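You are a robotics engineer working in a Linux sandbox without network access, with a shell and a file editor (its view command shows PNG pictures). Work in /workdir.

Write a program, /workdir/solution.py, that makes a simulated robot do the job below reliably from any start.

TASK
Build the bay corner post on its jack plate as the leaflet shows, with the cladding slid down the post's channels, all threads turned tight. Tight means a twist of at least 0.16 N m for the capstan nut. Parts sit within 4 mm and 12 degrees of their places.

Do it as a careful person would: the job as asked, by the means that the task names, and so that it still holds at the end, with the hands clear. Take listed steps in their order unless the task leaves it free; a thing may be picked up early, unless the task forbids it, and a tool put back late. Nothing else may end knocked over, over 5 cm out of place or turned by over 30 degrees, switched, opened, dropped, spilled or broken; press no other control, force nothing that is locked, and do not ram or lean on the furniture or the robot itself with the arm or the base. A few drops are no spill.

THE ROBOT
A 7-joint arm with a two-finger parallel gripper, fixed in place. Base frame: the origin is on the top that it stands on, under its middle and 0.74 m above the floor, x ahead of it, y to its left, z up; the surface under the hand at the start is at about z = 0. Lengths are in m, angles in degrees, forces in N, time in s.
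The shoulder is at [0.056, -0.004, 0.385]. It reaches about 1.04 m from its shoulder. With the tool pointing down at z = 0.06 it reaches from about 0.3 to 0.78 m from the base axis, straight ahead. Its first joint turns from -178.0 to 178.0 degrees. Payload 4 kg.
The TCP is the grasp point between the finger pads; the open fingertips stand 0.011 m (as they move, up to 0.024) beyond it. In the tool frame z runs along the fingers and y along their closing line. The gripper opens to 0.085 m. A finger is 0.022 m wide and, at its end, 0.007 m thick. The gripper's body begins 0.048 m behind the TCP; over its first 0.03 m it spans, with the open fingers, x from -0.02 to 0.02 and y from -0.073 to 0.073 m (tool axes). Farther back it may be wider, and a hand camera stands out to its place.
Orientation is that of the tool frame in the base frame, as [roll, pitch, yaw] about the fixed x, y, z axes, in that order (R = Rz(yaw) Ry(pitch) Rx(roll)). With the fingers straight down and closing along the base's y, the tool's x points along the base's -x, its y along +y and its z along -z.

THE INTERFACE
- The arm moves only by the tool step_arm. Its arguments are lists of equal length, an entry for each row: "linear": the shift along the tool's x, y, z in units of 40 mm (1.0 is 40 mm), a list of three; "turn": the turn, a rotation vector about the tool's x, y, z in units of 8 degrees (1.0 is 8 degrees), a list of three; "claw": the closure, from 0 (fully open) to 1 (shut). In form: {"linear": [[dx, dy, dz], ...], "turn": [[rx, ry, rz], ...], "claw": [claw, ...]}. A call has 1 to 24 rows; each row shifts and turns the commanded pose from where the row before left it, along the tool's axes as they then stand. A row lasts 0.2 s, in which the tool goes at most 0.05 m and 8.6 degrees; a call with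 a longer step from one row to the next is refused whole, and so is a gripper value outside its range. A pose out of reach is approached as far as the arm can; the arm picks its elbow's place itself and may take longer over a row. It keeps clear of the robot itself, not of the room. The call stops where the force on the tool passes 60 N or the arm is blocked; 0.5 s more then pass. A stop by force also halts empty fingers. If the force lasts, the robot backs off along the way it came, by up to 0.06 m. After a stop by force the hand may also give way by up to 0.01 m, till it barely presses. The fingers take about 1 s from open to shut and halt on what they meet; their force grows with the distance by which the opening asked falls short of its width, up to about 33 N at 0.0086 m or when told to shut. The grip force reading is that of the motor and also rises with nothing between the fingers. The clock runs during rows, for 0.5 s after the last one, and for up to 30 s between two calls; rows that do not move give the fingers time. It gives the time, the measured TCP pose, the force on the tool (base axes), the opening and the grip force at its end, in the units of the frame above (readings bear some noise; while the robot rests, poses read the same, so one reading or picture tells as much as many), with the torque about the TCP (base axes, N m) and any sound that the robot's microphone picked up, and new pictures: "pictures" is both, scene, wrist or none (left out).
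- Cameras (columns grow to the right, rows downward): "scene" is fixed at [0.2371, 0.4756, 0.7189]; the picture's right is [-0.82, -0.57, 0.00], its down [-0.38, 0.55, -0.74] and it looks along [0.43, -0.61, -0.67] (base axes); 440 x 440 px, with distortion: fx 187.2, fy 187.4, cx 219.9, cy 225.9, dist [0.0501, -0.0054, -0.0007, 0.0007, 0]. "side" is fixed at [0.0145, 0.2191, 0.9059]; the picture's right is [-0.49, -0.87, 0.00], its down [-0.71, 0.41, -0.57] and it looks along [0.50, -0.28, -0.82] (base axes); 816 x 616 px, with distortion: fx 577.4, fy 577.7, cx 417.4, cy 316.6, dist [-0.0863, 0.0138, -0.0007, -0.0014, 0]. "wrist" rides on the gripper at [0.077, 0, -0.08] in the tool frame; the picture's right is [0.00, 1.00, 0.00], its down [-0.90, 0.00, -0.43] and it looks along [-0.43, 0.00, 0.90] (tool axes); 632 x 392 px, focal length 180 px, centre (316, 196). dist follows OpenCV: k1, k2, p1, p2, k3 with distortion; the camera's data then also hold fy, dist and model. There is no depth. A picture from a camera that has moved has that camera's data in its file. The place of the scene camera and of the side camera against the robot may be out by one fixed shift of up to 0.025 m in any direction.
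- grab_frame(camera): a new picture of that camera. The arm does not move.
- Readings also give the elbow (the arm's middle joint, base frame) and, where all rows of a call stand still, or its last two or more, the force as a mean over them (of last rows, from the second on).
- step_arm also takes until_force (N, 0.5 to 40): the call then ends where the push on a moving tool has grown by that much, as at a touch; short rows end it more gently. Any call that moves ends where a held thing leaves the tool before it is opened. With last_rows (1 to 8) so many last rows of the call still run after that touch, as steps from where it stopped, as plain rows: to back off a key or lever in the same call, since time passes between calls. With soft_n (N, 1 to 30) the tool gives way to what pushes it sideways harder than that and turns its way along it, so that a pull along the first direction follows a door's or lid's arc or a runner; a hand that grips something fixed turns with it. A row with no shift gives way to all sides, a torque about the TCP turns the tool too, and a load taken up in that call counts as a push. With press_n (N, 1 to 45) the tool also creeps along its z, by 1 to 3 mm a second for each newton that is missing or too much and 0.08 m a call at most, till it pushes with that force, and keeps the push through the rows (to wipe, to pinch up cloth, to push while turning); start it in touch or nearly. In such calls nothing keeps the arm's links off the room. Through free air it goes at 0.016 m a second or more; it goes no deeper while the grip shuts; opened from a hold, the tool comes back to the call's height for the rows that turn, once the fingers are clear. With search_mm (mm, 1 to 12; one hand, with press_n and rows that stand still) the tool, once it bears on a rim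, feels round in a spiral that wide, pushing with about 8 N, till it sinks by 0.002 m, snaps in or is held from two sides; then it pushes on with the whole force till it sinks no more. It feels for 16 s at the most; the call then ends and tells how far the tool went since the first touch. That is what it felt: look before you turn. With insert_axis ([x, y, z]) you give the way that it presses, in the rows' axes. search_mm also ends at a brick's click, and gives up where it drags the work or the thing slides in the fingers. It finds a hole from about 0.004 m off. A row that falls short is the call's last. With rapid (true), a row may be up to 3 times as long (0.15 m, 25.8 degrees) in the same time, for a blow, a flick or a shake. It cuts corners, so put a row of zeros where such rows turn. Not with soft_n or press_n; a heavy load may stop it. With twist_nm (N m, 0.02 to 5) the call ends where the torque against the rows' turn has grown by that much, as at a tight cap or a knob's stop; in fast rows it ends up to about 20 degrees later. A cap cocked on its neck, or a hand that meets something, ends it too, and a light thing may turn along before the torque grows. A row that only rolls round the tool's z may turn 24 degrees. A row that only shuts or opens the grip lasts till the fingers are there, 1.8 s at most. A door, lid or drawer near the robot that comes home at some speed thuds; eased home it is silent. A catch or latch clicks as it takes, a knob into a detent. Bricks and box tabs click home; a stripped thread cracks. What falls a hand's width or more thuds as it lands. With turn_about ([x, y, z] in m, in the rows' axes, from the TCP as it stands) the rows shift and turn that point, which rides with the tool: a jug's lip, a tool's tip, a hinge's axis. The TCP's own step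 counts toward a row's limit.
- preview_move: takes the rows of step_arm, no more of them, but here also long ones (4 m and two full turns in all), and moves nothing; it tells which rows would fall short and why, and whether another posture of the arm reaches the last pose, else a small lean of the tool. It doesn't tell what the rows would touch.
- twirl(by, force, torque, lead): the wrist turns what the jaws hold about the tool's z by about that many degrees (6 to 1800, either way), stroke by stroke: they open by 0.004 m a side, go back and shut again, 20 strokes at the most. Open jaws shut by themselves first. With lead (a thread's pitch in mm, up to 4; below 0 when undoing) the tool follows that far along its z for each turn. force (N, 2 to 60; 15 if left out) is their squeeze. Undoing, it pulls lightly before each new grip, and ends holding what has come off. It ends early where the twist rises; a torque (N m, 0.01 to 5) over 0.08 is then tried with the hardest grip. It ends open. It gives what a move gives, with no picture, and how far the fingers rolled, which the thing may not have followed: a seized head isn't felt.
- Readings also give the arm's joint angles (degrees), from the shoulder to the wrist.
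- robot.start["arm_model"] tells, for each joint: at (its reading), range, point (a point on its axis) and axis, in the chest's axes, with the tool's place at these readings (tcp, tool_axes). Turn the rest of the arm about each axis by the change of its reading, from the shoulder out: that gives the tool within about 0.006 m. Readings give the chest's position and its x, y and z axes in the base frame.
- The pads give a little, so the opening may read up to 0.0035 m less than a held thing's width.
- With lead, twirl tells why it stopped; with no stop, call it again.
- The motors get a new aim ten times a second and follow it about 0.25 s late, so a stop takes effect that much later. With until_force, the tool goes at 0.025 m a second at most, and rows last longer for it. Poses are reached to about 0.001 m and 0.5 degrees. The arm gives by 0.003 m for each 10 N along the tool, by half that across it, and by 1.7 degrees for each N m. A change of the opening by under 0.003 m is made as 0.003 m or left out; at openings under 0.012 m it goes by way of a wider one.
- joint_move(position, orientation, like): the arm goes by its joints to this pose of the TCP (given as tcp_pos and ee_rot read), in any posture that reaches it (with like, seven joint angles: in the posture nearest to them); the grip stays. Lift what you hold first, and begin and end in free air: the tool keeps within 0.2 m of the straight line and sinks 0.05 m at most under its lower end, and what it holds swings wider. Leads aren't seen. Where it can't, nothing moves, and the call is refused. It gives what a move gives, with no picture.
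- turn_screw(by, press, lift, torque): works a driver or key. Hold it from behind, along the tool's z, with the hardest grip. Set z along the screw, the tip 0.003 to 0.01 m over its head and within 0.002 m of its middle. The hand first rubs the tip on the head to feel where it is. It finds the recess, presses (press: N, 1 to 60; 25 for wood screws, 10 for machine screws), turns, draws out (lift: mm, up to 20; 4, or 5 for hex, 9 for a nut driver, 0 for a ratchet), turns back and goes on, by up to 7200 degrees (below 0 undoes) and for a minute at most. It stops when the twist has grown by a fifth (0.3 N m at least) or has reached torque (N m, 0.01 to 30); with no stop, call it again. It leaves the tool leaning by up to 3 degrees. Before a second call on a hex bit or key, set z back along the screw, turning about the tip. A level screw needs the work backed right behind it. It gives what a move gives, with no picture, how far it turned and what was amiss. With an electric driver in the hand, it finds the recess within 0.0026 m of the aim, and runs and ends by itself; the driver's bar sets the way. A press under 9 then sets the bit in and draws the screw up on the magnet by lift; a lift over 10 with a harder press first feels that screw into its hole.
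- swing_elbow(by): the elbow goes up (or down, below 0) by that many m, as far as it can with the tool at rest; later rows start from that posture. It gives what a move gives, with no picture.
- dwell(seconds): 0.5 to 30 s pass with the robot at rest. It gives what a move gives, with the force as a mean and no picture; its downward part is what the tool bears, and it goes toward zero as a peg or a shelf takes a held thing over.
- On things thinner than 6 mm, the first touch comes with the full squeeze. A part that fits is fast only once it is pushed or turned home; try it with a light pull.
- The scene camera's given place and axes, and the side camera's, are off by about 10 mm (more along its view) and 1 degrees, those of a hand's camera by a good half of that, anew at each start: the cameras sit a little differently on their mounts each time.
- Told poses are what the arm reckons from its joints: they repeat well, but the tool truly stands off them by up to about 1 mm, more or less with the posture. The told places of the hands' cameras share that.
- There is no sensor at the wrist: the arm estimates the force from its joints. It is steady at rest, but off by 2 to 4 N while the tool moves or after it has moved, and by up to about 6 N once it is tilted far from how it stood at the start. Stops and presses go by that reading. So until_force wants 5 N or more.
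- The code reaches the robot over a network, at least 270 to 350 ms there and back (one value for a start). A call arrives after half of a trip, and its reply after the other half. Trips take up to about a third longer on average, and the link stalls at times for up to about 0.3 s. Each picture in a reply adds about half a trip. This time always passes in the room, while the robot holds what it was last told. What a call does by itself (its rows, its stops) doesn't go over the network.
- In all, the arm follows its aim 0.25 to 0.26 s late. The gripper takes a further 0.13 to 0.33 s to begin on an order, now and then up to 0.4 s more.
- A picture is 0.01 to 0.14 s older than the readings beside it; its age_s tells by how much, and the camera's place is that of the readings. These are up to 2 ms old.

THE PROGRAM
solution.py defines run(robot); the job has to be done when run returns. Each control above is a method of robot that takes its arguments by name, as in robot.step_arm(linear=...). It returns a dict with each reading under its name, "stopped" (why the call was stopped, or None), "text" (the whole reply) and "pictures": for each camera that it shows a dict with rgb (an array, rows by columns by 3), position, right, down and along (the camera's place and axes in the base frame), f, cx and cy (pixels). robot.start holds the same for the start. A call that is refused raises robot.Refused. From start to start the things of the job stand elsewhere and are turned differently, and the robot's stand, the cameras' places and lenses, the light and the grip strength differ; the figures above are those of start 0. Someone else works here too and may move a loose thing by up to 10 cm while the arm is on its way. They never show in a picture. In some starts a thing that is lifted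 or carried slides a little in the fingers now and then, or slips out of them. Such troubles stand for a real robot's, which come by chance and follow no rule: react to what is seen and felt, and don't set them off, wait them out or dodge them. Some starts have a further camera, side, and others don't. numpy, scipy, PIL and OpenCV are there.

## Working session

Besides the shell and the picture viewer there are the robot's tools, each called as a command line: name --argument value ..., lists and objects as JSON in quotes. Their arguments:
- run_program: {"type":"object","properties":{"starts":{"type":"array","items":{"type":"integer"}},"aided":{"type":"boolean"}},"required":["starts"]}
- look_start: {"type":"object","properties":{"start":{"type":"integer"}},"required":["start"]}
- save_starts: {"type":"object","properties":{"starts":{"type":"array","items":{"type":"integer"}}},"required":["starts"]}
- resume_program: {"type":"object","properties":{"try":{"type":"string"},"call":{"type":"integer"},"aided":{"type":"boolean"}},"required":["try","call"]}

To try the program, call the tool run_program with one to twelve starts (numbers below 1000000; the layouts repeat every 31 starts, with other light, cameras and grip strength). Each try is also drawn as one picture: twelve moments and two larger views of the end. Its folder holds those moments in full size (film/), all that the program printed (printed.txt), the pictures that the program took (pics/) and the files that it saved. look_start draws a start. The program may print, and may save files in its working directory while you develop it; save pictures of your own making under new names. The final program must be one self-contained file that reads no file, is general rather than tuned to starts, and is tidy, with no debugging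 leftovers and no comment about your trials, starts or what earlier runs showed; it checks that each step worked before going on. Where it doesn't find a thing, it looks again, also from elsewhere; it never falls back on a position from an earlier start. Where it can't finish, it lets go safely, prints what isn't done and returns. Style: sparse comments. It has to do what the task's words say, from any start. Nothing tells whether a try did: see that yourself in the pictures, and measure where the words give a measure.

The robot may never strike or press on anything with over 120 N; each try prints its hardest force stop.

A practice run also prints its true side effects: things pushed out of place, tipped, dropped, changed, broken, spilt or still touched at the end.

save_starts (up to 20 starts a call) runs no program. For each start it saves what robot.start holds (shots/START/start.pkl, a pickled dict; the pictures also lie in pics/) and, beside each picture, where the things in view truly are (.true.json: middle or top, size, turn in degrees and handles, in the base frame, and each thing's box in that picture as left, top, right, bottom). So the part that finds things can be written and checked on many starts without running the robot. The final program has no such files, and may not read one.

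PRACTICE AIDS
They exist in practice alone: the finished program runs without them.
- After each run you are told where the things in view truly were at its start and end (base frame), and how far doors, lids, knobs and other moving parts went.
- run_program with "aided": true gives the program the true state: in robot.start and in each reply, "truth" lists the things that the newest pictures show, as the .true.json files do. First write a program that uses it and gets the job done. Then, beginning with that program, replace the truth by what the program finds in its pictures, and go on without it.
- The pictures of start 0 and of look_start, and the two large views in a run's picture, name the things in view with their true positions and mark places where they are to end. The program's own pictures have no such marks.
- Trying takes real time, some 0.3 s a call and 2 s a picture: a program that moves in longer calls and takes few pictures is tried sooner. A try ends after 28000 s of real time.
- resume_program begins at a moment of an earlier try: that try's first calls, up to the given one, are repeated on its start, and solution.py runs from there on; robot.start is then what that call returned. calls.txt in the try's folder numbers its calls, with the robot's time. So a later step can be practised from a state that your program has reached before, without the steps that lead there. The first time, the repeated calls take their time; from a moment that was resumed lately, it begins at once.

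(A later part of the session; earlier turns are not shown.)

run_program --starts '[300,301,302,303,304,305,306,307,308,309,310,311]'

```text
start 300: the program ran to its end; ended at 665 s after 238 calls; force stops 0; side effects: none; picture: runs/035_start300/film.png
truly, at the start (base frame, m): thrust washer middle [0.497, -0.054, 0.004], turned -15.0 degrees; post foot middle [0.706, 0.368, 0.015], turned -76.0 degrees; corner post middle [0.707, 0.216, 0.055], turned 47.0 degrees; frame adaptor middle [0.229, -0.203, 0.055], turned -41.0 degrees; frame adaptor middle [0.436, 0.04, 0.055], turned 143.0 degrees; corner cover middle [0.657, 0.061, 0.055], turned 128.0 degrees; post head middle [0.318, -0.049, 0.02], turned -53.0 degrees; capstan nut middle [0.426, -0.148, 0.009], turned -157.0 degrees; jack plate middle [0.573, 0.135, 0.03], turned -135.0 degrees; leaflet middle [0.798, -0.146, 0.133], turned -137.0 degrees
truly, at the end (base frame, m): thrust washer middle [0.572, 0.135, 0.036], turned 15.0 degrees; post foot middle [0.573, 0.134, 0.055], turned -45.0 degrees; corner post middle [0.573, 0.134, 0.101], turned 45.0 degrees; frame adaptor middle [0.596, 0.111, 0.101], turned -45.0 degrees; frame adaptor middle [0.55, 0.111, 0.101], turned -135.0 degrees; corner cover middle [0.573, 0.141, 0.101], turned 45.0 degrees; post head middle [0.573, 0.134, 0.158], turned -46.0 degrees; capstan nut middle [0.573, 0.135, 0.023], turned -128.0 degrees; jack plate middle [0.573, 0.135, 0.03], turned -136.0 degrees; leaflet middle [0.798, -0.146, 0.133], turned -137.0 degrees
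The post is built.

start 301: the program ran to its end; ended at 659 s after 240 calls; force stops 0; side effects: none; picture: runs/035_start301/film.png
truly, at the start (base frame, m): thrust washer middle [0.575, 0.098, 0.004], turned 44.0 degrees; post foot middle [0.347, 0.335, 0.015], turned -58.0 degrees; corner post middle [0.19, 0.422, 0.055], turned 118.0 degrees; frame adaptor middle [0.65, 0.292, 0.055], turned 86.0 degrees; frame adaptor middle [0.543, 0.462, 0.055], turned -79.0 degrees; corner cover middle [0.182, 0.246, 0.055], turned -162.0 degrees; post head middle [0.64, 0.495, 0.02], turned -93.0 degrees; capstan nut middle [0.464, 0.156, 0.009], turned 55.0 degrees; jack plate middle [0.5, 0.31, 0.03], turned 0.0 degrees
truly, at the end (base frame, m): thrust washer middle [0.5, 0.31, 0.036], turned 67.0 degrees; post foot middle [0.499, 0.31, 0.055], turned -90.0 degrees; corner post middle [0.5, 0.31, 0.101], turned 0.0 degrees; frame adaptor middle [0.532, 0.31, 0.101], turned 1.0 degrees; frame adaptor middle [0.499, 0.342, 0.101], turned 91.0 degrees; corner cover middle [0.494, 0.304, 0.101], turned -180.0 degrees; post head middle [0.5, 0.311, 0.158], turned -89.0 degrees; capstan nut middle [0.5, 0.31, 0.023], turned 48.0 degrees; jack plate middle [0.5, 0.31, 0.03], turned -1.0 degrees; leaflet middle [0.523, 0.658, 0.133], turned 1.0 degrees
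The post is built.

start 302: the program ran to its end; ended at 692 s after 245 calls; force stops 0; side effects: none; picture: runs/035_start302/film.png
truly, at the start (base frame, m): thrust washer middle [0.364, 0.302, 0.004], turned -70.0 degrees; post foot middle [0.303, 0.138, 0.015], turned -8.0 degrees; corner post middle [0.396, 0.048, 0.055], turned 170.0 degrees; frame adaptor middle [0.406, 0.35, 0.055], turned 16.0 degrees; frame adaptor middle [0.638, 0.493, 0.055], turned 152.0 degrees; corner cover middle [0.209, 0.213, 0.055], turned 122.0 degrees; post head middle [0.577, 0.392, 0.02], turned -53.0 degrees; capstan nut middle [0.479, 0.287, 0.009], turned 141.0 degrees; jack plate middle [0.417, 0.219, 0.03], turned 45.0 degrees
truly, at the end (base frame, m): thrust washer middle [0.417, 0.22, 0.036], turned -7.0 degrees; post foot middle [0.417, 0.219, 0.055], turned 45.0 degrees; corner post middle [0.416, 0.219, 0.101], turned -135.0 degrees; frame adaptor middle [0.394, 0.242, 0.101], turned 135.0 degrees; frame adaptor middle [0.439, 0.241, 0.101], turned 45.0 degrees; corner cover middle [0.416, 0.211, 0.101], turned -135.0 degrees; post head middle [0.416, 0.219, 0.158], turned -45.0 degrees; capstan nut middle [0.417, 0.219, 0.023], turned 110.0 degrees; jack plate middle [0.417, 0.219, 0.03], turned 44.0 degrees; leaflet middle [0.215, 0.515, 0.133], turned 48.0 degrees
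The post is built.

start 303: the program ran to its end; ended at 652 s after 233 calls; force stops 0; side effects: none; picture: runs/035_start303/film.png
truly, at the start (base frame, m): thrust washer middle [0.395, 0.086, 0.004], turned -138.0 degrees; post foot middle [0.194, 0.278, 0.015], turned -14.0 degrees; corner post middle [0.306, 0.44, 0.055], turned -13.0 degrees; frame adaptor middle [0.435, 0.383, 0.055], turned -71.0 degrees; frame adaptor middle [0.413, 0.002, 0.055], turned -163.0 degrees; corner cover middle [0.442, 0.531, 0.055], turned -114.0 degrees; post head middle [0.357, -0.174, 0.02], turned -157.0 degrees; capstan nut middle [0.288, 0.15, 0.009], turned -110.0 degrees; leaflet middle [0.647, 0.363, 0.133], turned -84.0 degrees
truly, at the end (base frame, m): thrust washer middle [0.311, 0.3, 0.036], turned -49.0 degrees; post foot middle [0.311, 0.3, 0.055], turned 89.0 degrees; corner post middle [0.311, 0.299, 0.101], turned -1.0 degrees; frame adaptor middle [0.311, 0.267, 0.101], turned -91.0 degrees; frame adaptor middle [0.344, 0.299, 0.101], turned -1.0 degrees; corner cover middle [0.306, 0.304, 0.101], turned 90.0 degrees; post head middle [0.312, 0.3, 0.158], turned -91.0 degrees; capstan nut middle [0.31, 0.3, 0.023], turned -78.0 degrees; jack plate middle [0.31, 0.3, 0.03], turned -91.0 degrees; leaflet middle [0.647, 0.363, 0.133], turned -84.0 degrees
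The post is built.

start 304: the program ran to its end; ended at 636 s after 228 calls; force stops 0; side effects: none; picture: runs/035_start304/film.png
truly, at the start (base frame, m): thrust washer middle [0.661, -0.017, 0.004], turned 140.0 degrees; post foot middle [0.635, 0.198, 0.015], turned -9.0 degrees; corner post middle [0.751, 0.237, 0.055], turned 72.0 degrees; frame adaptor middle [0.339, -0.086, 0.055], turned 63.0 degrees; frame adaptor middle [0.578, -0.069, 0.055], turned 134.0 degrees; corner cover middle [0.678, 0.076, 0.055], turned 117.0 degrees; post head middle [0.285, -0.163, 0.02], turned 97.0 degrees; capstan nut middle [0.512, -0.232, 0.009], turned 17.0 degrees; jack plate middle [0.502, 0.064, 0.03], turned -135.0 degrees
truly, at the end (base frame, m): thrust washer middle [0.502, 0.064, 0.036], turned 113.0 degrees; post foot middle [0.502, 0.063, 0.055], turned -45.0 degrees; corner post middle [0.502, 0.062, 0.101], turned 135.0 degrees; frame adaptor middle [0.524, 0.039, 0.101], turned -45.0 degrees; frame adaptor middle [0.479, 0.04, 0.101], turned -136.0 degrees; corner cover middle [0.502, 0.07, 0.101], turned 44.0 degrees; post head middle [0.502, 0.061, 0.158], turned 135.0 degrees; capstan nut middle [0.502, 0.064, 0.023], turned 44.0 degrees; jack plate middle [0.502, 0.064, 0.03], turned -136.0 degrees; leaflet middle [0.833, -0.116, 0.133], turned -134.0 degrees
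The post is built.

start 305: the program ran to its end; ended at 655 s after 262 calls; force stops 0; side effects: none; picture: runs/035_start305/film.png
truly, at the start (base frame, m): thrust washer middle [0.462, 0.473, 0.004], turned 70.0 degrees; post foot middle [0.132, 0.316, 0.015], turned 63.0 degrees; corner post middle [0.364, 0.182, 0.055], turned 108.0 degrees; frame adaptor middle [0.657, 0.334, 0.055], turned -125.0 degrees; frame adaptor middle [0.588, 0.229, 0.055], turned -165.0 degrees; corner cover middle [0.335, 0.455, 0.055], turned -31.0 degrees; post head middle [0.801, 0.347, 0.02], turned 154.0 degrees; capstan nut middle [0.519, 0.341, 0.009], turned -89.0 degrees; jack plate middle [0.4, 0.31, 0.03], turned 0.0 degrees
truly, at the end (base frame, m): thrust washer middle [0.4, 0.309, 0.036], turned 67.0 degrees; post foot middle [0.399, 0.311, 0.055], turned 0.0 degrees; corner post middle [0.4, 0.311, 0.101], turned 90.0 degrees; frame adaptor middle [0.4, 0.344, 0.101], turned 90.0 degrees; frame adaptor middle [0.432, 0.312, 0.101], turned 0.0 degrees; corner cover middle [0.395, 0.306, 0.101], turned -180.0 degrees; post head middle [0.401, 0.312, 0.158], turned 180.0 degrees; capstan nut middle [0.4, 0.31, 0.023], turned -91.0 degrees; jack plate middle [0.4, 0.31, 0.03], turned -1.0 degrees; leaflet middle [0.417, 0.641, 0.133], turned -6.0 degrees
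The post is built.

start 306: the program ran to its end; ended at 670 s after 251 calls; force stops 0; side effects: none; picture: runs/035_start306/film.png
truly, at the start (base frame, m): thrust washer middle [0.426, 0.3, 0.004], turned 47.0 degrees; post foot middle [0.234, 0.277, 0.015], turned -103.0 degrees; corner post middle [0.318, 0.015, 0.055], turned 52.0 degrees; frame adaptor middle [0.514, 0.507, 0.055], turned 166.0 degrees; frame adaptor middle [0.619, 0.221, 0.055], turned 103.0 degrees; corner cover middle [0.194, 0.162, 0.055], turned 48.0 degrees; post head middle [0.605, 0.604, 0.02], turned -143.0 degrees; capstan nut middle [0.303, 0.107, 0.009], turned -56.0 degrees; leaflet middle [0.172, 0.505, 0.133], turned 38.0 degrees
truly, at the end (base frame, m): thrust washer middle [0.347, 0.219, 0.036], turned 47.0 degrees; post foot middle [0.347, 0.218, 0.055], turned -136.0 degrees; corner post middle [0.347, 0.218, 0.101], turned 134.0 degrees; frame adaptor middle [0.325, 0.241, 0.101], turned 134.0 degrees; frame adaptor middle [0.37, 0.239, 0.101], turned 44.0 degrees; corner cover middle [0.347, 0.21, 0.101], turned -136.0 degrees; post head middle [0.347, 0.218, 0.158], turned 135.0 degrees; capstan nut middle [0.347, 0.219, 0.023], turned -87.0 degrees; jack plate middle [0.347, 0.219, 0.03], turned 44.0 degrees; leaflet middle [0.172, 0.505, 0.133], turned 38.0 degrees
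The post is built.

start 307: the program ran to its end; ended at 1376 s after 506 calls; force stops 0; side effects: none; picture: runs/035_start307/film.png
truly, at the start (base frame, m): thrust washer middle [0.444, 0.203, 0.004], turned -84.0 degrees; post foot middle [0.388, 0.473, 0.015], turned -130.0 degrees; corner post middle [0.108, 0.307, 0.055], turned 159.0 degrees; frame adaptor middle [0.596, 0.378, 0.055], turned 122.0 degrees; frame adaptor middle [0.72, 0.491, 0.055], turned 50.0 degrees; corner cover middle [0.16, 0.434, 0.055], turned -174.0 degrees; post head middle [0.72, 0.264, 0.02], turned 13.0 degrees; capstan nut middle [0.512, 0.365, 0.009], turned 85.0 degrees; jack plate middle [0.4, 0.31, 0.03], turned 0.0 degrees
truly, at the end (base frame, m): thrust washer middle [0.4, 0.31, 0.036], turned -112.0 degrees; post foot middle [0.4, 0.31, 0.055], turned -180.0 degrees; corner post middle [0.4, 0.31, 0.101], turned 90.0 degrees; frame adaptor middle [0.432, 0.311, 0.101], turned 1.0 degrees; frame adaptor middle [0.4, 0.342, 0.101], turned 90.0 degrees; corner cover middle [0.396, 0.304, 0.101], turned -180.0 degrees; post head middle [0.401, 0.31, 0.158], turned 0.0 degrees; capstan nut middle [0.4, 0.31, 0.023], turned 85.0 degrees; jack plate middle [0.4, 0.31, 0.03], turned -1.0 degrees; leaflet middle [0.362, 0.655, 0.133], turned 3.0 degrees
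the adaptor slipped out of the fingers; looking for it
the adaptor slipped out of the fingers; looking for it
the adaptor slipped out of the fingers; looking for it
the adaptor slipped out of the fingers; looking for it
the adaptor slipped out of the fingers; looking for it
The post is built.

start 308: the program ran to its end; ended at 2865 s after 711 calls; force stops 0; side effects: none; picture: runs/035_start308/film.png
truly, at the start (base frame, m): thrust washer middle [0.649, -0.225, 0.004], turned 125.0 degrees; post foot middle [0.179, 0.115, 0.015], turned -70.0 degrees; corner post middle [0.305, 0.241, 0.055], turned 4.0 degrees; frame adaptor middle [0.601, 0.054, 0.055], turned 132.0 degrees; frame adaptor middle [0.716, -0.04, 0.055], turned -139.0 degrees; corner cover middle [0.463, 0.157, 0.055], turned 23.0 degrees; post head middle [0.497, -0.082, 0.02], turned -85.0 degrees; capstan nut middle [0.617, -0.141, 0.009], turned -56.0 degrees; jack plate middle [0.361, 0.078, 0.03], turned -45.0 degrees
truly, at the end (base frame, m): thrust washer middle [0.361, 0.078, 0.036], turned 166.0 degrees; post foot middle [0.36, 0.077, 0.055], turned -45.0 degrees; corner post middle [0.36, 0.077, 0.101], turned 45.0 degrees; frame adaptor middle [0.601, 0.054, 0.055], turned 132.0 degrees; frame adaptor middle [0.716, -0.04, 0.055], turned -139.0 degrees; corner cover middle [0.136, 0.471, 0.041], turned -176.0 degrees; post head middle [0.497, -0.082, 0.02], turned -85.0 degrees; capstan nut middle [0.361, 0.078, 0.023], turned -30.0 degrees; jack plate middle [0.361, 0.078, 0.03], turned -46.0 degrees; leaflet middle [0.609, 0.33, 0.133], turned -43.0 degrees
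the washer has moved; looking for it
the cover slipped out of the fingers; looking for it
the cover slipped out of the fingers; looking for it
the cover had to be pushed into the open; looking for it
the cover had to be pushed into the open; looking for it
the cover had to be pushed into the open; looking for it
the cover had to be pushed into the open; looking for it
the cover had to be pushed into the open; looking for it
the cover had to be pushed into the open; looking for it
the cover had to be pushed into the open; looking for it
the cover had to be pushed into the open; looking for it
the cover had to be pushed into the open; looking for it
the cover had to be pushed into the open; looking for it
the cover had to be pushed into the open; looking for it
the cover had to be pushed into the open; looking for it
the cover had to be pushed into the open; looking for it
the cover had to be pushed into the open; looking for it
the cover had to be pushed into the open; looking for it
the cover had to be pushed into the open; looking for it
the cover had to be pushed into the open; looking for it
Stopped: the cover would not go into place. Not fitted: cover, adaptor, adaptor, head

start 309: the program ran to its end; ended at 1038 s after 354 calls; force stops 0; side effects: none; picture: runs/035_start309/film.png
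truly, at the start (base frame, m): thrust washer middle [0.465, 0.37, 0.004], turned -92.0 degrees; post foot middle [0.129, 0.307, 0.015], turned 90.0 degrees; corner post middle [0.163, 0.425, 0.055], turned 132.0 degrees; frame adaptor middle [0.57, 0.416, 0.055], turned 73.0 degrees; frame adaptor middle [0.534, 0.304, 0.055], turned 1.0 degrees; corner cover middle [-0.02, 0.268, 0.055], turned 172.0 degrees; post head middle [0.738, 0.298, 0.02], turned -2.0 degrees; capstan nut middle [0.33, 0.485, 0.009], turned 107.0 degrees; jack plate middle [0.3, 0.31, 0.03], turned 0.0 degrees
truly, at the end (base frame, m): thrust washer middle [0.3, 0.31, 0.036], turned -32.0 degrees; post foot middle [0.3, 0.311, 0.055], turned 180.0 degrees; corner post middle [0.301, 0.311, 0.101], turned 180.0 degrees; frame adaptor middle [0.3, 0.343, 0.101], turned 90.0 degrees; frame adaptor middle [0.332, 0.31, 0.101], turned 0.0 degrees; corner cover middle [0.296, 0.305, 0.101], turned -90.0 degrees; post head middle [0.301, 0.311, 0.158], turned 0.0 degrees; capstan nut middle [0.3, 0.31, 0.023], turned 106.0 degrees; jack plate middle [0.3, 0.31, 0.03], turned -1.0 degrees; leaflet middle [0.199, 0.655, 0.133], turned 6.0 degrees
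the cover slipped out of the fingers; looking for it
the cover is not between the fingers; looking for it
the cover was not set down upright; looking for it
The post is built.

start 310: the program ran to its end; ended at 631 s after 236 calls; force stops 0; side effects: none; picture: runs/035_start310/film.png
truly, at the start (base frame, m): thrust washer middle [0.58, -0.137, 0.004], turned 87.0 degrees; post foot middle [0.387, 0.071, 0.015], turned -31.0 degrees; corner post middle [0.42, 0.185, 0.055], turned 130.0 degrees; frame adaptor middle [0.584, 0.059, 0.055], turned 53.0 degrees; frame adaptor middle [0.672, -0.426, 0.055], turned -35.0 degrees; corner cover middle [0.222, 0.182, 0.055], turned -127.0 degrees; post head middle [0.629, -0.285, 0.02], turned 28.0 degrees; capstan nut middle [0.381, -0.214, 0.009], turned 77.0 degrees; leaflet middle [0.672, 0.235, 0.133], turned -48.0 degrees; jack plate middle [0.502, -0.064, 0.03], turned -45.0 degrees
truly, at the end (base frame, m): thrust washer middle [0.503, -0.064, 0.036], turned 112.0 degrees; post foot middle [0.503, -0.064, 0.055], turned -46.0 degrees; corner post middle [0.503, -0.064, 0.101], turned 44.0 degrees; frame adaptor middle [0.527, -0.042, 0.101], turned 44.0 degrees; frame adaptor middle [0.526, -0.087, 0.101], turned -46.0 degrees; corner cover middle [0.495, -0.064, 0.101], turned 135.0 degrees; post head middle [0.503, -0.065, 0.158], turned 44.0 degrees; capstan nut middle [0.502, -0.064, 0.023], turned 106.0 degrees; jack plate middle [0.502, -0.064, 0.03], turned -46.0 degrees; leaflet middle [0.672, 0.235, 0.133], turned -48.0 degrees
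The post is built.

start 311: the program ran to its end; ended at 726 s after 276 calls; force stops 0; side effects: none; picture: runs/035_start311/film.png
truly, at the start (base frame, m): thrust washer middle [0.573, 0.363, 0.004], turned -162.0 degrees; post foot middle [0.39, 0.351, 0.015], turned -125.0 degrees; corner post middle [0.378, 0.087, 0.055], turned -164.0 degrees; frame adaptor middle [0.528, 0.255, 0.055], turned 134.0 degrees; frame adaptor middle [0.556, 0.636, 0.055], turned 39.0 degrees; corner cover middle [0.251, 0.118, 0.055], turned -177.0 degrees; post head middle [0.669, 0.324, 0.02], turned 176.0 degrees; capstan nut middle [0.517, 0.427, 0.009], turned 175.0 degrees; jack plate middle [0.417, 0.219, 0.03], turned 45.0 degrees; leaflet middle [0.225, 0.503, 0.133], turned 48.0 degrees
truly, at the end (base frame, m): thrust washer middle [0.418, 0.219, 0.036], turned 175.0 degrees; post foot middle [0.417, 0.219, 0.055], turned -135.0 degrees; corner post middle [0.417, 0.218, 0.101], turned -135.0 degrees; frame adaptor middle [0.395, 0.24, 0.101], turned 135.0 degrees; frame adaptor middle [0.44, 0.24, 0.101], turned 45.0 degrees; corner cover middle [0.417, 0.211, 0.101], turned -135.0 degrees; post head middle [0.417, 0.219, 0.158], turned 135.0 degrees; capstan nut middle [0.417, 0.219, 0.023], turned 174.0 degrees; jack plate middle [0.417, 0.219, 0.03], turned 44.0 degrees; leaflet middle [0.225, 0.503, 0.133], turned 48.0 degrees
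the washer slipped out of the fingers; looking for it
The post is built.
```

```bash
cd /workdir; ls; ls runs | tail -30; wc -l src/*; cat dev/build.sh; ls runs/035_start308; cat runs/035_start308/printed.txt
```

```text
dev
pics
runs
shots
solution.py
src
start0
032_start250
032_start251
032_start252
032_start253
032_start254
033_start245
034_start255
034_start256
034_start257
034_start258
034_start259
034_start260
034_start261
034_start262
034_start263
034_start264
034_start265
034_start266
035_start300
035_start301
035_start302
035_start303
035_start304
035_start305
035_start306
035_start307
035_start308
035_start309
035_start310
035_start311
  146 src/a_geometry.py
  252 src/b_shapes.py
  103 src/c_arm.py
  216 src/d_eye.py
  216 src/e_finder.py
  159 src/f_mover.py
  181 src/g_survey.py
  251 src/h_planner.py
  297 src/i_job.py
 1821 total
#!/bin/bash
# usage: build.sh extra files...
cd /workdir; cat src/[a-z]_*.py > solution.py; for f in "$@"; do cat dev/$f >> solution.py; done; python3 -c "import ast;ast.parse(open('/workdir/solution.py').read())"
calls.txt
film
film.png
pics
printed.txt
solution.py
the washer has moved; looking for it
the cover slipped out of the fingers; looking for it
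the cover slipped out of the fingers; looking for it
the cover had to be pushed into the open; looking for it
the cover had to be pushed into the open; looking for it
the cover had to be pushed into the open; looking for it
the cover had to be pushed into the open; looking for it
the cover had to be pushed into the open; looking for it
the cover had to be pushed into the open; looking for it
the cover had to be pushed into the open; looking for it
the cover had to be pushed into the open; looking for it
the cover had to be pushed into the open; looking for it
the cover had to be pushed into the open; looking for it
the cover had to be pushed into the open; looking for it
the cover had to be pushed into the open; looking for it
the cover had to be pushed into the open; looking for it
the cover had to be pushed into the open; looking for it
the cover had to be pushed into the open; looking for it
the cover had to be pushed into the open; looking for it
the cover had to be pushed into the open; looking for it
Stopped: the cover would not go into place. Not fitted: cover, adaptor, adaptor, head
```

View /workdir/runs/035_start308/film.png

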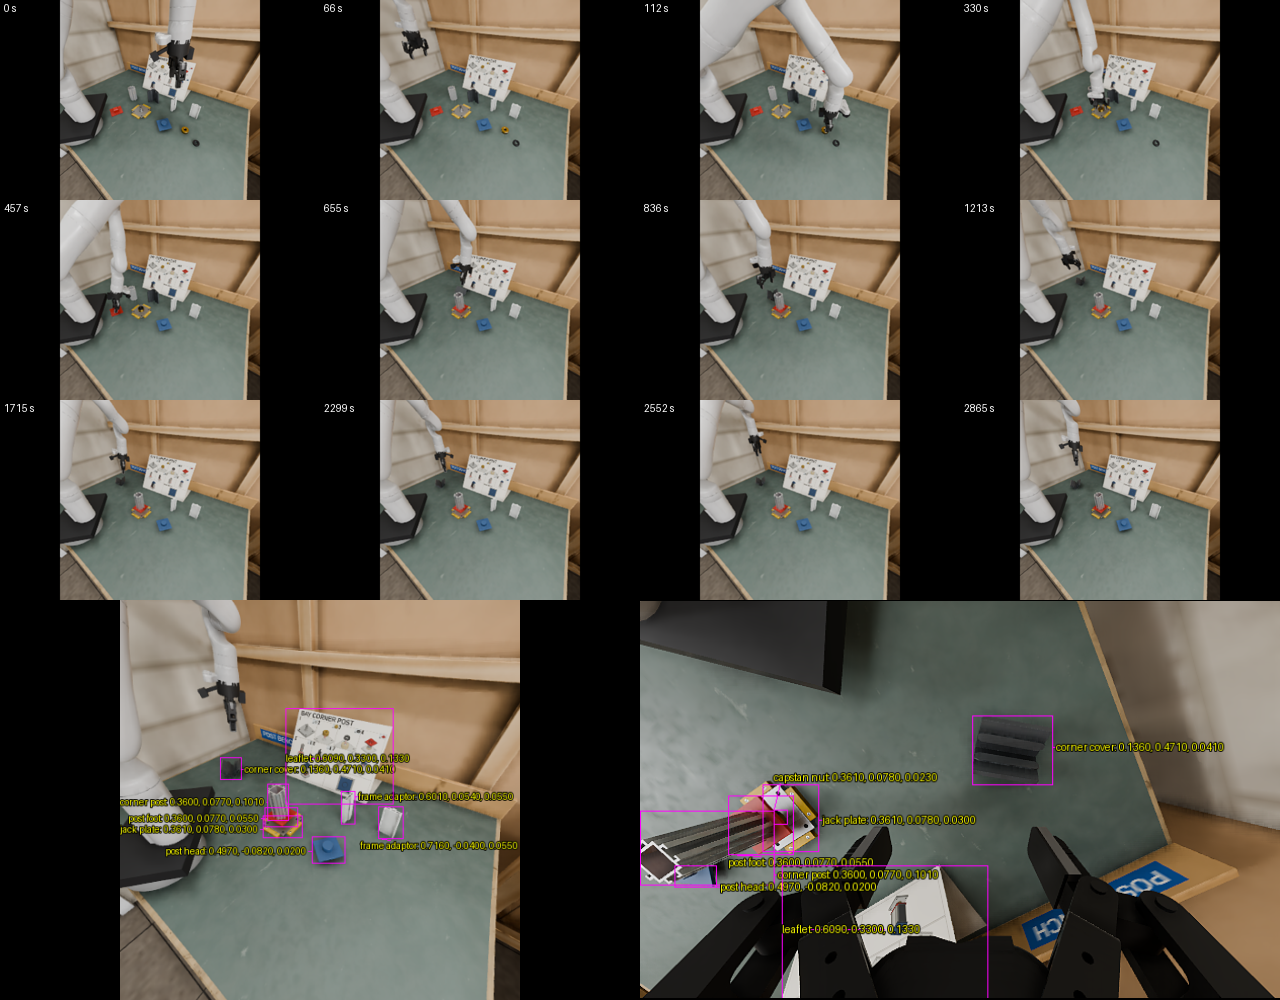

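```bash
cd /workdir; cat src/a_geometry.py src/b_shapes.py src/c_arm.py
```

```text
"""Builds the bay corner post on its jack plate: nut, washer, foot, post, cover, adaptors, head.

Everything is located with the wrist camera, by fitting edge models of the parts to its pictures.
Poses are 4x4 matrices in metres; angles are in degrees.
"""
import itertools
from collections import namedtuple
from contextlib import suppress
from functools import lru_cache

import cv2
import numpy as np
from scipy.ndimage import gaussian_filter
from scipy.spatial import ConvexHull
from scipy.spatial.transform import Rotation

MM = 0.001
UP = np.array([0.0, 0.0, 1.0])
FLIP = np.diag([1.0, -1.0, -1.0])
MAST = np.array([-0.06, 0.16])


class Trouble(Exception):
    pass


class Blocked(Trouble):
    """A move could not be made; another grasp or way may do."""


class Lost(Trouble):
    """A part is not where it was thought to be."""

    def __init__(self, part, why):
        super().__init__(f"the {part.kind} {why}")
        self.part = part


# ---------------------------------------------------------------- geometry

def rot(degrees):
    return cv2.Rodrigues(np.radians(np.asarray(degrees, float)))[0]


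def rotvec(R):
    return np.degrees(Rotation.from_matrix(R).as_rotvec())


def rot_z(degrees):
    return rot([0, 0, degrees])


def frame(p=(0, 0, 0), R=np.eye(3)):
    T = np.eye(4)
    T[:3, :3], T[:3, 3] = R, p
    return T


def inv(T):
    return frame(-T[:3, :3].T @ T[:3, 3], T[:3, :3].T)


def apply(T, points):
    return np.asarray(points) @ T[:3, :3].T + T[:3, 3]


def shifted(T, by):
    return frame(by) @ T


def raised(T, by):
    return shifted(T, UP * by)


def backed(T, by):
    return T @ frame([0, 0, -by])


def spun(T, degrees):
    return T @ frame(R=rot_z(degrees))


def swung(T, point, degrees):
    """T turned about a point by a rotation vector."""
    return frame(point, rot(degrees)) @ frame(-np.asarray(point)) @ T


def nudge(x):
    """A small motion from three shifts in mm and three turns in degrees."""
    return frame(np.asarray(x[:3]) * MM, rot(x[3:6]))


def norm(v):
    return np.linalg.norm(v, axis=-1)


def wrap(degrees, period=360.0):
    return (degrees + period / 2) % period - period / 2


def polar(r, degrees, z=0.0):
    return np.array([r * np.cos(np.radians(degrees)), r * np.sin(np.radians(degrees)), z])


def bearing(v):
    return np.degrees(np.arctan2(v[1], v[0]))


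def tilt(T):
    return np.degrees(np.arccos(np.clip(T[2, 2], -1, 1)))


def apart(A, B):
    return norm(A[:3, 3] - B[:3, 3]), norm(rotvec(A[:3, :3].T @ B[:3, :3]))


def between(A, B, step, turn=8.0):
    """Poses on the straight way from A to B, without A."""
    shift, spin = B[:3, 3] - A[:3, 3], rotvec(A[:3, :3].T @ B[:3, :3])
    n = int(max(1, np.ceil(norm(shift) / step), np.ceil(norm(spin) / turn)))
    return [frame(A[:3, 3] + s * shift, A[:3, :3] @ rot(s * spin)) for s in np.arange(1, n + 1) / n]


def hand_pose(p, heading, lean=0.0):
    """Fingers down, the camera's side towards heading, the fingers leaning that way."""
    return frame(p, rot_z(heading) @ rot([0, -lean, 0]) @ FLIP)


def rect(x0, x1, y0, y1):
    return np.array([[x0, y0], [x1, y0], [x1, y1], [x0, y1]], float)


def square(half):
    return rect(-half, half, -half, half)


def disc(r, n=16):
    return np.array([polar(r, a)[:2] for a in np.arange(n) * 360 / n])


def at_z(poly, z):
    return np.c_[poly, np.full(len(poly), float(z))]


def turned(poly, degrees):
    return np.asarray(poly, float) @ rot_z(degrees)[:2, :2].T


# ---------------------------------------------------------------- shapes

class Shape:
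    """Edges to look for, and convex solids that hide and block. Built in mm, kept in m."""

    def __init__(self, spacing=1.5):
        self.spacing = spacing
        self.points, self.tangents = np.zeros((0, 3)), np.zeros((0, 3))
        self.solids, self.corners, self.skin, self.core = [], np.zeros((0, 3)), np.zeros((0, 3)), np.zeros((0, 3))

    def add(self, points, tangents):
        self.points = np.r_[self.points, points * MM]
        self.tangents = np.r_[self.tangents, np.broadcast_to(tangents, points.shape)]

    def line(self, a, b, sparse=1.0):
        a, b = np.array(a, float), np.array(b, float)
        length = norm(b - a) - 1.6
        if length > 0:
            n = max(1, round(length / self.spacing / sparse))
            way = (b - a) / norm(b - a)
            self.add(a + np.outer(0.8 + (np.arange(n) + 0.5) / n * length, way), way)

    def path(self, poly, z):
        corners = at_z(poly, z)
        for a, b in zip(corners, corners[1:]):
            self.line(a, b)

    def loop(self, poly, z):
        self.path(np.r_[poly, poly[:1]], z)

    def circle(self, r, z, centre=(0, 0)):
        rim = disc(1, max(12, int(2 * np.pi * r / self.spacing)))
        self.add(at_z(rim * r + centre, z), at_z(turned(rim, 90), 0))

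    def uprights(self, poly, z0, z1):
        for x, y in poly:
            self.line([x, y, z0], [x, y, z1], sparse=2.5)

    def solid(self, poly, z0, z1, top=None):
        self.hull(np.r_[at_z(poly, z0), at_z(poly if top is None else top, z1)])

    def hull(self, corners):
        corners = np.asarray(corners) * MM
        hull = ConvexHull(corners)
        self.solids.append(np.unique(hull.equations.round(7), axis=0))
        self.corners = np.r_[self.corners, corners]
        self.core = np.r_[self.core, 0.7 * corners + 0.3 * corners.mean(0)]
        self.middle = (self.corners.min(0) + self.corners.max(0)) / 2
        self.radius = norm(self.corners - self.middle).max()
        sides = {tuple(sorted(pair)) for face in hull.simplices for pair in itertools.combinations(face, 2)}
        skin = np.concatenate([np.linspace(corners[i], corners[j], 2 + int(norm(corners[i] - corners[j]) / 0.012))
                               for i, j in sides])
        self.skin = np.r_[self.skin, skin[np.unique(np.round(skin / 0.004), axis=0, return_index=True)[1]]]

    def distance(self, points):
        """A lower bound of each point's distance from the solids; negative inside."""
        return np.min([(points @ s[:, :3].T + s[:, 3]).max(1) for s in self.solids], axis=0)

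    def hides(self, points, eye, grow=-0.0001):
        hidden = np.zeros(len(points), bool)
        for s in self.solids:
            a = points @ s[:, :3].T + s[:, 3] - grow
            b = s[:, :3] @ eye + s[:, 3] - grow
            t = a / np.where(np.abs(a - b) < 1e-12, 1e-12, a - b)
            enter = np.where(a > 0, np.where(b > 0, 2, t), 0).max(1)
            leave = np.where((a <= 0) & (b > 0), t, 1).min(1)
            hidden |= enter < leave
        return hidden


def plate_shape():
    s = Shape(2.0)
    s.loop(square(49.8), 7.7)
    s.solid(square(50), 0, 7.7)
    for side in range(0, 360, 90):
        s.circle(4, 8, turned([39, 39], side))
        s.path(turned([[52, -35.5], [67.5, -35.5], [67.5, 35.5], [52, 35.5]], side), 7)
        s.solid(turned(rect(50.5, 67.5, -35.5, 35.5), side), 0, 7)
    s.solid(disc(7, 8), 8, 59)
    return s


def nut_shape():
    s = Shape()
    for r, z in ((22, 16.2), (22, 1.5), (9.7, 18), (7.8, 16.2)):
        s.circle(r, z)
    s.solid(disc(22, 24), 1.5, 16.2)
    return s


def washer_shape():
    s = Shape()
    for r, z in ((18, 7.3), (18, 0.7), (8.5, 7.7)):
        s.circle(r, z)
    s.solid(disc(18, 24), 0.7, 7.3)
    return s


def foot_shape():
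    s = Shape()
    for half, z in ((40, 0), (40, 5), (16.5, 25), (13.5, 30)):
        s.loop(square(half), z)
    s.solid(square(40), 0, 5)
    s.solid(square(16.5), 5, 25)
    s.solid(square(16.5), 25, 30, square(13.5))
    return s


def head_shape(flange=(18, 23)):
    s = Shape()
    for z in flange:
        s.loop(square(40), z)
    s.loop(square(13.5), 0)
    s.circle(16.8, 39.7)
    s.solid(square(13.5), 0, 5, square(16.5))
    s.solid(square(16.5), 5, 18)
    s.solid(square(40), 18, 23)
    s.solid(disc(16.8), 23, 39.7)
    return s


def post_shape():
    s = Shape()
    half = [[20, 9], [24.5, 9], [24.5, 5], [27, 5], [27, 12], [20, 12], [20, 20]]
    face = np.r_[np.multiply(half[::-1], [1, -1]), half]
    s.loop(square(17), 110)
    s.solid(square(20), 0, 110)
    for side in range(0, 360, 90):
        s.path(turned(face, side), 110)
        s.path(turned(face, side), 0)
        s.uprights(turned([[27, 12], [27, -12], [27, 5], [27, -5], [20, 20]], side), 0, 110)
        for sign in (1, -1):
            s.solid(turned(rect(20, 27, 9 * sign, 12 * sign), side), 0, 110)
            s.solid(turned(rect(24.5, 27, 5 * sign, 9 * sign), side), 0, 110)
    return s


def add_rib(s, side):
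    """The T-rib of a cladding part, tapered at both ends; the frame is the post's."""
    tip = turned([[27.5, 2], [23, 2], [23, 5], [21.5, 5], [21.5, -5], [23, -5], [23, -2], [27.5, -2]], side)
    s.path(tip, 110)
    s.path(tip, 0)
    s.uprights(turned([[20.6, 8.4], [20.6, -8.4]], side), 6, 104)
    end, full = turned(rect(21.5, 23, -5, 5), side), turned(rect(20.6, 23.9, -8.4, 8.4), side)
    s.hull(np.r_[at_z(end, 0), at_z(full, 6), at_z(full, 104), at_z(end, 110)])
    s.solid(turned(rect(23, 27.5, -2, 2), side), 0, 110)


def adaptor_shape():
    s = Shape()
    half = [[27.5, 2], [27.5, 27], [43, 27], [43, 23.5], [37.5, 23.5]]
    for z in (0, 110):
        s.path(np.r_[half, np.multiply(half[::-1], [1, -1])], z)
        for y0, y1 in ((-23.3, -9.7), (-6.9, 6.9), (9.7, 23.3)):
            s.loop(rect(30.2, 34.8, y0, y1), z)
    s.uprights(rect(27.5, 43, -27, 27), 0, 110)
    s.solid(rect(27.5, 37.5, -27, 27), 0, 110)
    s.solid(rect(37.5, 43, 23.5, 27), 0, 110)
    s.solid(rect(37.5, 43, -27, -23.5), 0, 110)
    add_rib(s, 0)
    return s


def cover_shape():
    s = Shape()
    for side, mirror in ((0, np.eye(2)), (90, np.eye(2)[::-1])):
        for z in (0, 110):
            s.path([[27.5, 27.5], [27.5, 2]] @ mirror, z)
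            s.path([[27.5, -2], [27.5, -27], [37.5, -27], [37.5, 27.5]] @ mirror, z)
            s.loop(rect(30, 35, -24.2, 0) @ mirror, z)
            s.loop(rect(30, 35, 2.5, 26.5) @ mirror, z)
        s.uprights([[27.5, -27], [37.5, -27]] @ mirror, 0, 110)
        s.solid(rect(27.5, 37.5, -27, 27.5) @ mirror, 0, 110)
        add_rib(s, side)
    s.solid(np.r_[[[0, 0]], disc(10)[:5]] + 27.5, 0, 110)
    return s


def leaflet_shape():
    s = Shape(6.0)
    face = [[-210, 0, 4], [210, 0, 4], [210, 150, 264], [-210, 150, 264]]
    for a, b in zip(face, face[1:] + face[:1]):
        s.line(a, b)
    s.hull(face + [[x, y, 0] for x in (-210, 210) for y in (0, 193)])
    return s


def finger_reach(gap):
    """How far the fingertips stand beyond the TCP at this opening."""
    return 0.011 + np.sqrt(0.0571**2 - (gap / 2 - 0.005) ** 2) - np.sqrt(0.0571**2 - 0.0375**2)


@lru_cache(None)
def hand_shape(gap_mm, with_camera=True):
    s = Shape()
    y = min(gap_mm, 85) / 2
    tip = finger_reach(2 * y * MM) / MM
    for sign in (1, -1):
        s.solid(rect(-11, 11, sign * y, sign * (y + 9)), tip - 38, tip, rect(-11, 11, sign * y, sign * (y + 7)))
        s.solid(rect(-20, 20, sign * 5, sign * max(y + 33, 62)), -100, tip - 36,
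                rect(-20, 20, sign * (y + 1), sign * (y + 33)))
    s.solid(rect(-20, 20, -45, 45), -90, -48)
    s.solid(disc(44, 10), -200, -82)
    s.solid(rect(-60, -35, -20, 20), -132, -82)
    if with_camera:
        s.solid(rect(40, 102, -18, 18), -128, -80)
        s.solid(rect(30, 80, -48, 48), -185, -132)
    return s


def stand_shape():
    s = Shape()
    s.solid(rect(-100, 123, -131, 218), 0, 105)
    s.solid(disc(85, 12) + [56, -4], 105, 470)
    s.solid(disc(58, 12) + MAST / MM, 105, 130)
    s.solid(disc(44, 12) + MAST / MM, 130, 900)
    return s


SHAPES = {"stand": stand_shape(), "leaflet": leaflet_shape(), "plate": plate_shape(), "nut": nut_shape(),
          "washer": washer_shape(), "foot": foot_shape(), "post": post_shape(), "cover": cover_shape(),
          "adaptor": adaptor_shape(), "head": head_shape()}
PERIOD = {"plate": 90, "nut": 0, "washer": 0, "foot": 90, "post": 90, "cover": 360, "adaptor": 360, "head": 90,
          "leaflet": 360}


class Thing:
    def __init__(self, kind, pose=None):
        self.kind, self.pose = kind, pose
        self.shape = SHAPES[kind]
        self.dimmest_lying = -np.inf

    @property
    def middle(self):
        return apply(self.pose, self.shape.middle)

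    @property
    def corners(self):
        return apply(self.pose, self.shape.corners)

    def distance(self, shape, pose):
        T = inv(self.pose) @ pose
        rough = norm(apply(T, shape.middle) - self.shape.middle) - shape.radius - self.shape.radius
        if rough > 0.05:
            return rough
        return min(self.shape.distance(apply(T, shape.skin)).min(),
                   shape.distance(apply(inv(T), self.shape.skin)).min())

    def hides(self, points, eye, grow=-0.0001):
        return self.shape.hides(apply(inv(self.pose), points), apply(inv(self.pose), eye), grow)


# ---------------------------------------------------------------- arm

class Kinematics:
    UPPER, FORE, HAND = 0.4208, 0.3143, 0.3095

    def __init__(self, start):
        model = start["arm_model"]
        chest = frame(start["chest position"], np.array(start["chest axes"]).T)
        self.at, self.range = np.array(model["at"], float), np.array(model["range"], float)
        self.points = apply(chest, model["point"])
        self.axes = np.array(model["axis"]) @ chest[:3, :3].T
        self.axes /= norm(self.axes)[:, None]
        self.tool = chest @ frame(model["tcp"], rot(rotvec(np.array(model["tool_axes"]).T)))
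        self.shoulder = np.r_[self.points[0, :2], self.points[1, 2]]

    def forward(self, q):
        """The tool's pose, and a point on each joint's axis."""
        T, points = np.eye(4), []
        for p, axis, turn in zip(self.points, self.axes, q - self.at):
            points.append(apply(T, p))
            R = rot(axis * turn)
            T = T @ frame(p - R @ p, R)
        return T @ self.tool, np.array(points)

    def solve(self, T, spare=5.0):
        """Joint angles for a tool pose, with the elbow as high as the joints' ranges allow; or None."""
        d = T[:3, 3] - self.HAND * T[:3, 2] - self.shoulder
        a, b, c = self.UPPER, self.FORE, norm(d)
        if not 0.2 < c < a + b - 0.008:
            return None
        lift = np.degrees(np.arccos(d[2] / c) - np.arccos((a * a + c * c - b * b) / (2 * a * c)))
        bend = 180 - np.degrees(np.arccos((a * a + b * b - c * c) / (2 * a * b)))
        for swivel in (0, 8, -8, 16, -16, 24, -24):
            upper = rot(d / c * swivel) @ rot_z(bearing(d)) @ rot([0, lift, 0])
            wrist = (upper @ rot([0, bend, 0])).T @ T[:3, :3] @ rot_z(180)
            q = np.r_[self.angles(upper, bearing(d)), bend, self.angles(wrist, 0)] * [1, 1, -1, 1, -1, 1, -1]
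            if 2 * abs(q[4]) + abs(q[6]) > 270:
                q[4:] = wrap(q[4] + 180), -q[5], wrap(q[6] + 180)
            limbs = np.linspace(upper[:, 2] * a, [np.zeros(3), d], 10) + self.shoulder
            if (np.all((q > self.range[:, 0] + spare) & (q < self.range[:, 1] - spare))
                    and np.all(norm(limbs[..., :2] - MAST) > [0.1, 0.135])):
                return q
        return None

    @staticmethod
    def angles(R, near):
        """R as turns about z, y and z, the first within a quarter turn of near."""
        first = near + (wrap(bearing(R[:, 2]) - near, 180) if norm(R[:2, 2]) > 0.02 else 0)
        rest = rot_z(-first) @ R
        return first, np.degrees(np.arctan2(rest[0, 2], rest[2, 2])), np.degrees(np.arctan2(rest[1, 0], rest[1, 1]))


class Arm:
    def __init__(self, robot):
        self.robot, self.kin = robot, Kinematics(robot.start)
        self.claw = 0.0
        self.read(robot.start)

    def read(self, reply, aim=None):
        self.reply, self.stopped = reply, reply["stopped"]
        self.pose = frame(reply["tcp_pos"], Rotation.from_euler("xyz", reply["ee_rot"], degrees=True).as_matrix())
        self.joints, self.gap = np.array(reply["joint angles"], float), reply["finger_gap"]
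        self.force = np.array(reply["wrist_force"])
        on_aim = aim is not None and not self.stopped and np.all(np.less(apart(aim, self.pose), (0.003, 1.5)))
        self.aim = aim if on_aim else self.pose

    def follow(self, poses, **options):
        """One row for each pose, till the arm is stopped."""
        for i in range(0, len(poses), 24):
            chain = [self.aim] + poses[i:i + 24]
            steps = [inv(a) @ b for a, b in zip(chain, chain[1:])]
            self.read(self.robot.step_arm(linear=[(s[:3, 3] / 0.04).tolist() for s in steps],
                                          turn=[(rotvec(s[:3, :3]) / 8).tolist() for s in steps],
                                          claw=[self.claw] * len(steps), **options), chain[-1])
            if self.stopped:
                return

    def through(self, poses, step=0.03, **options):
        self.follow([P for A, B in zip([self.aim, *poses], poses) for P in between(A, B, step)], **options)

    def settle(self, T, point=(0, 0, 0)):
        """Trims the aim until this point of the tool truly stands where T puts it."""
        for _ in range(5):
            miss, spin = apply(T, point) - apply(self.pose, point), rotvec(T[:3, :3] @ self.pose[:3, :3].T)
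            if norm(miss[:2]) < 0.0005 and norm(spin) < 0.6:
                return
            aim = swung(self.aim, apply(self.aim, point), spin * (norm(spin) > 0.4))
            self.through([shifted(aim, miss * [0.7, 0.7, 0])])

    def swing(self, T, q):
        """Goes to T by the joints, into the posture q; False if the robot refuses."""
        angles = Rotation.from_matrix(T[:3, :3]).as_euler("xyz", degrees=True).tolist()
        try:
            self.read(self.robot.joint_move(position=T[:3, 3].tolist(), orientation=angles, like=q.tolist()), T)
        except self.robot.Refused:
            return False
        return True

    def open_to(self, gap):
        self.claw = float(np.clip(1 - gap / 0.085, 0, 1))
        self.follow([self.aim])
```

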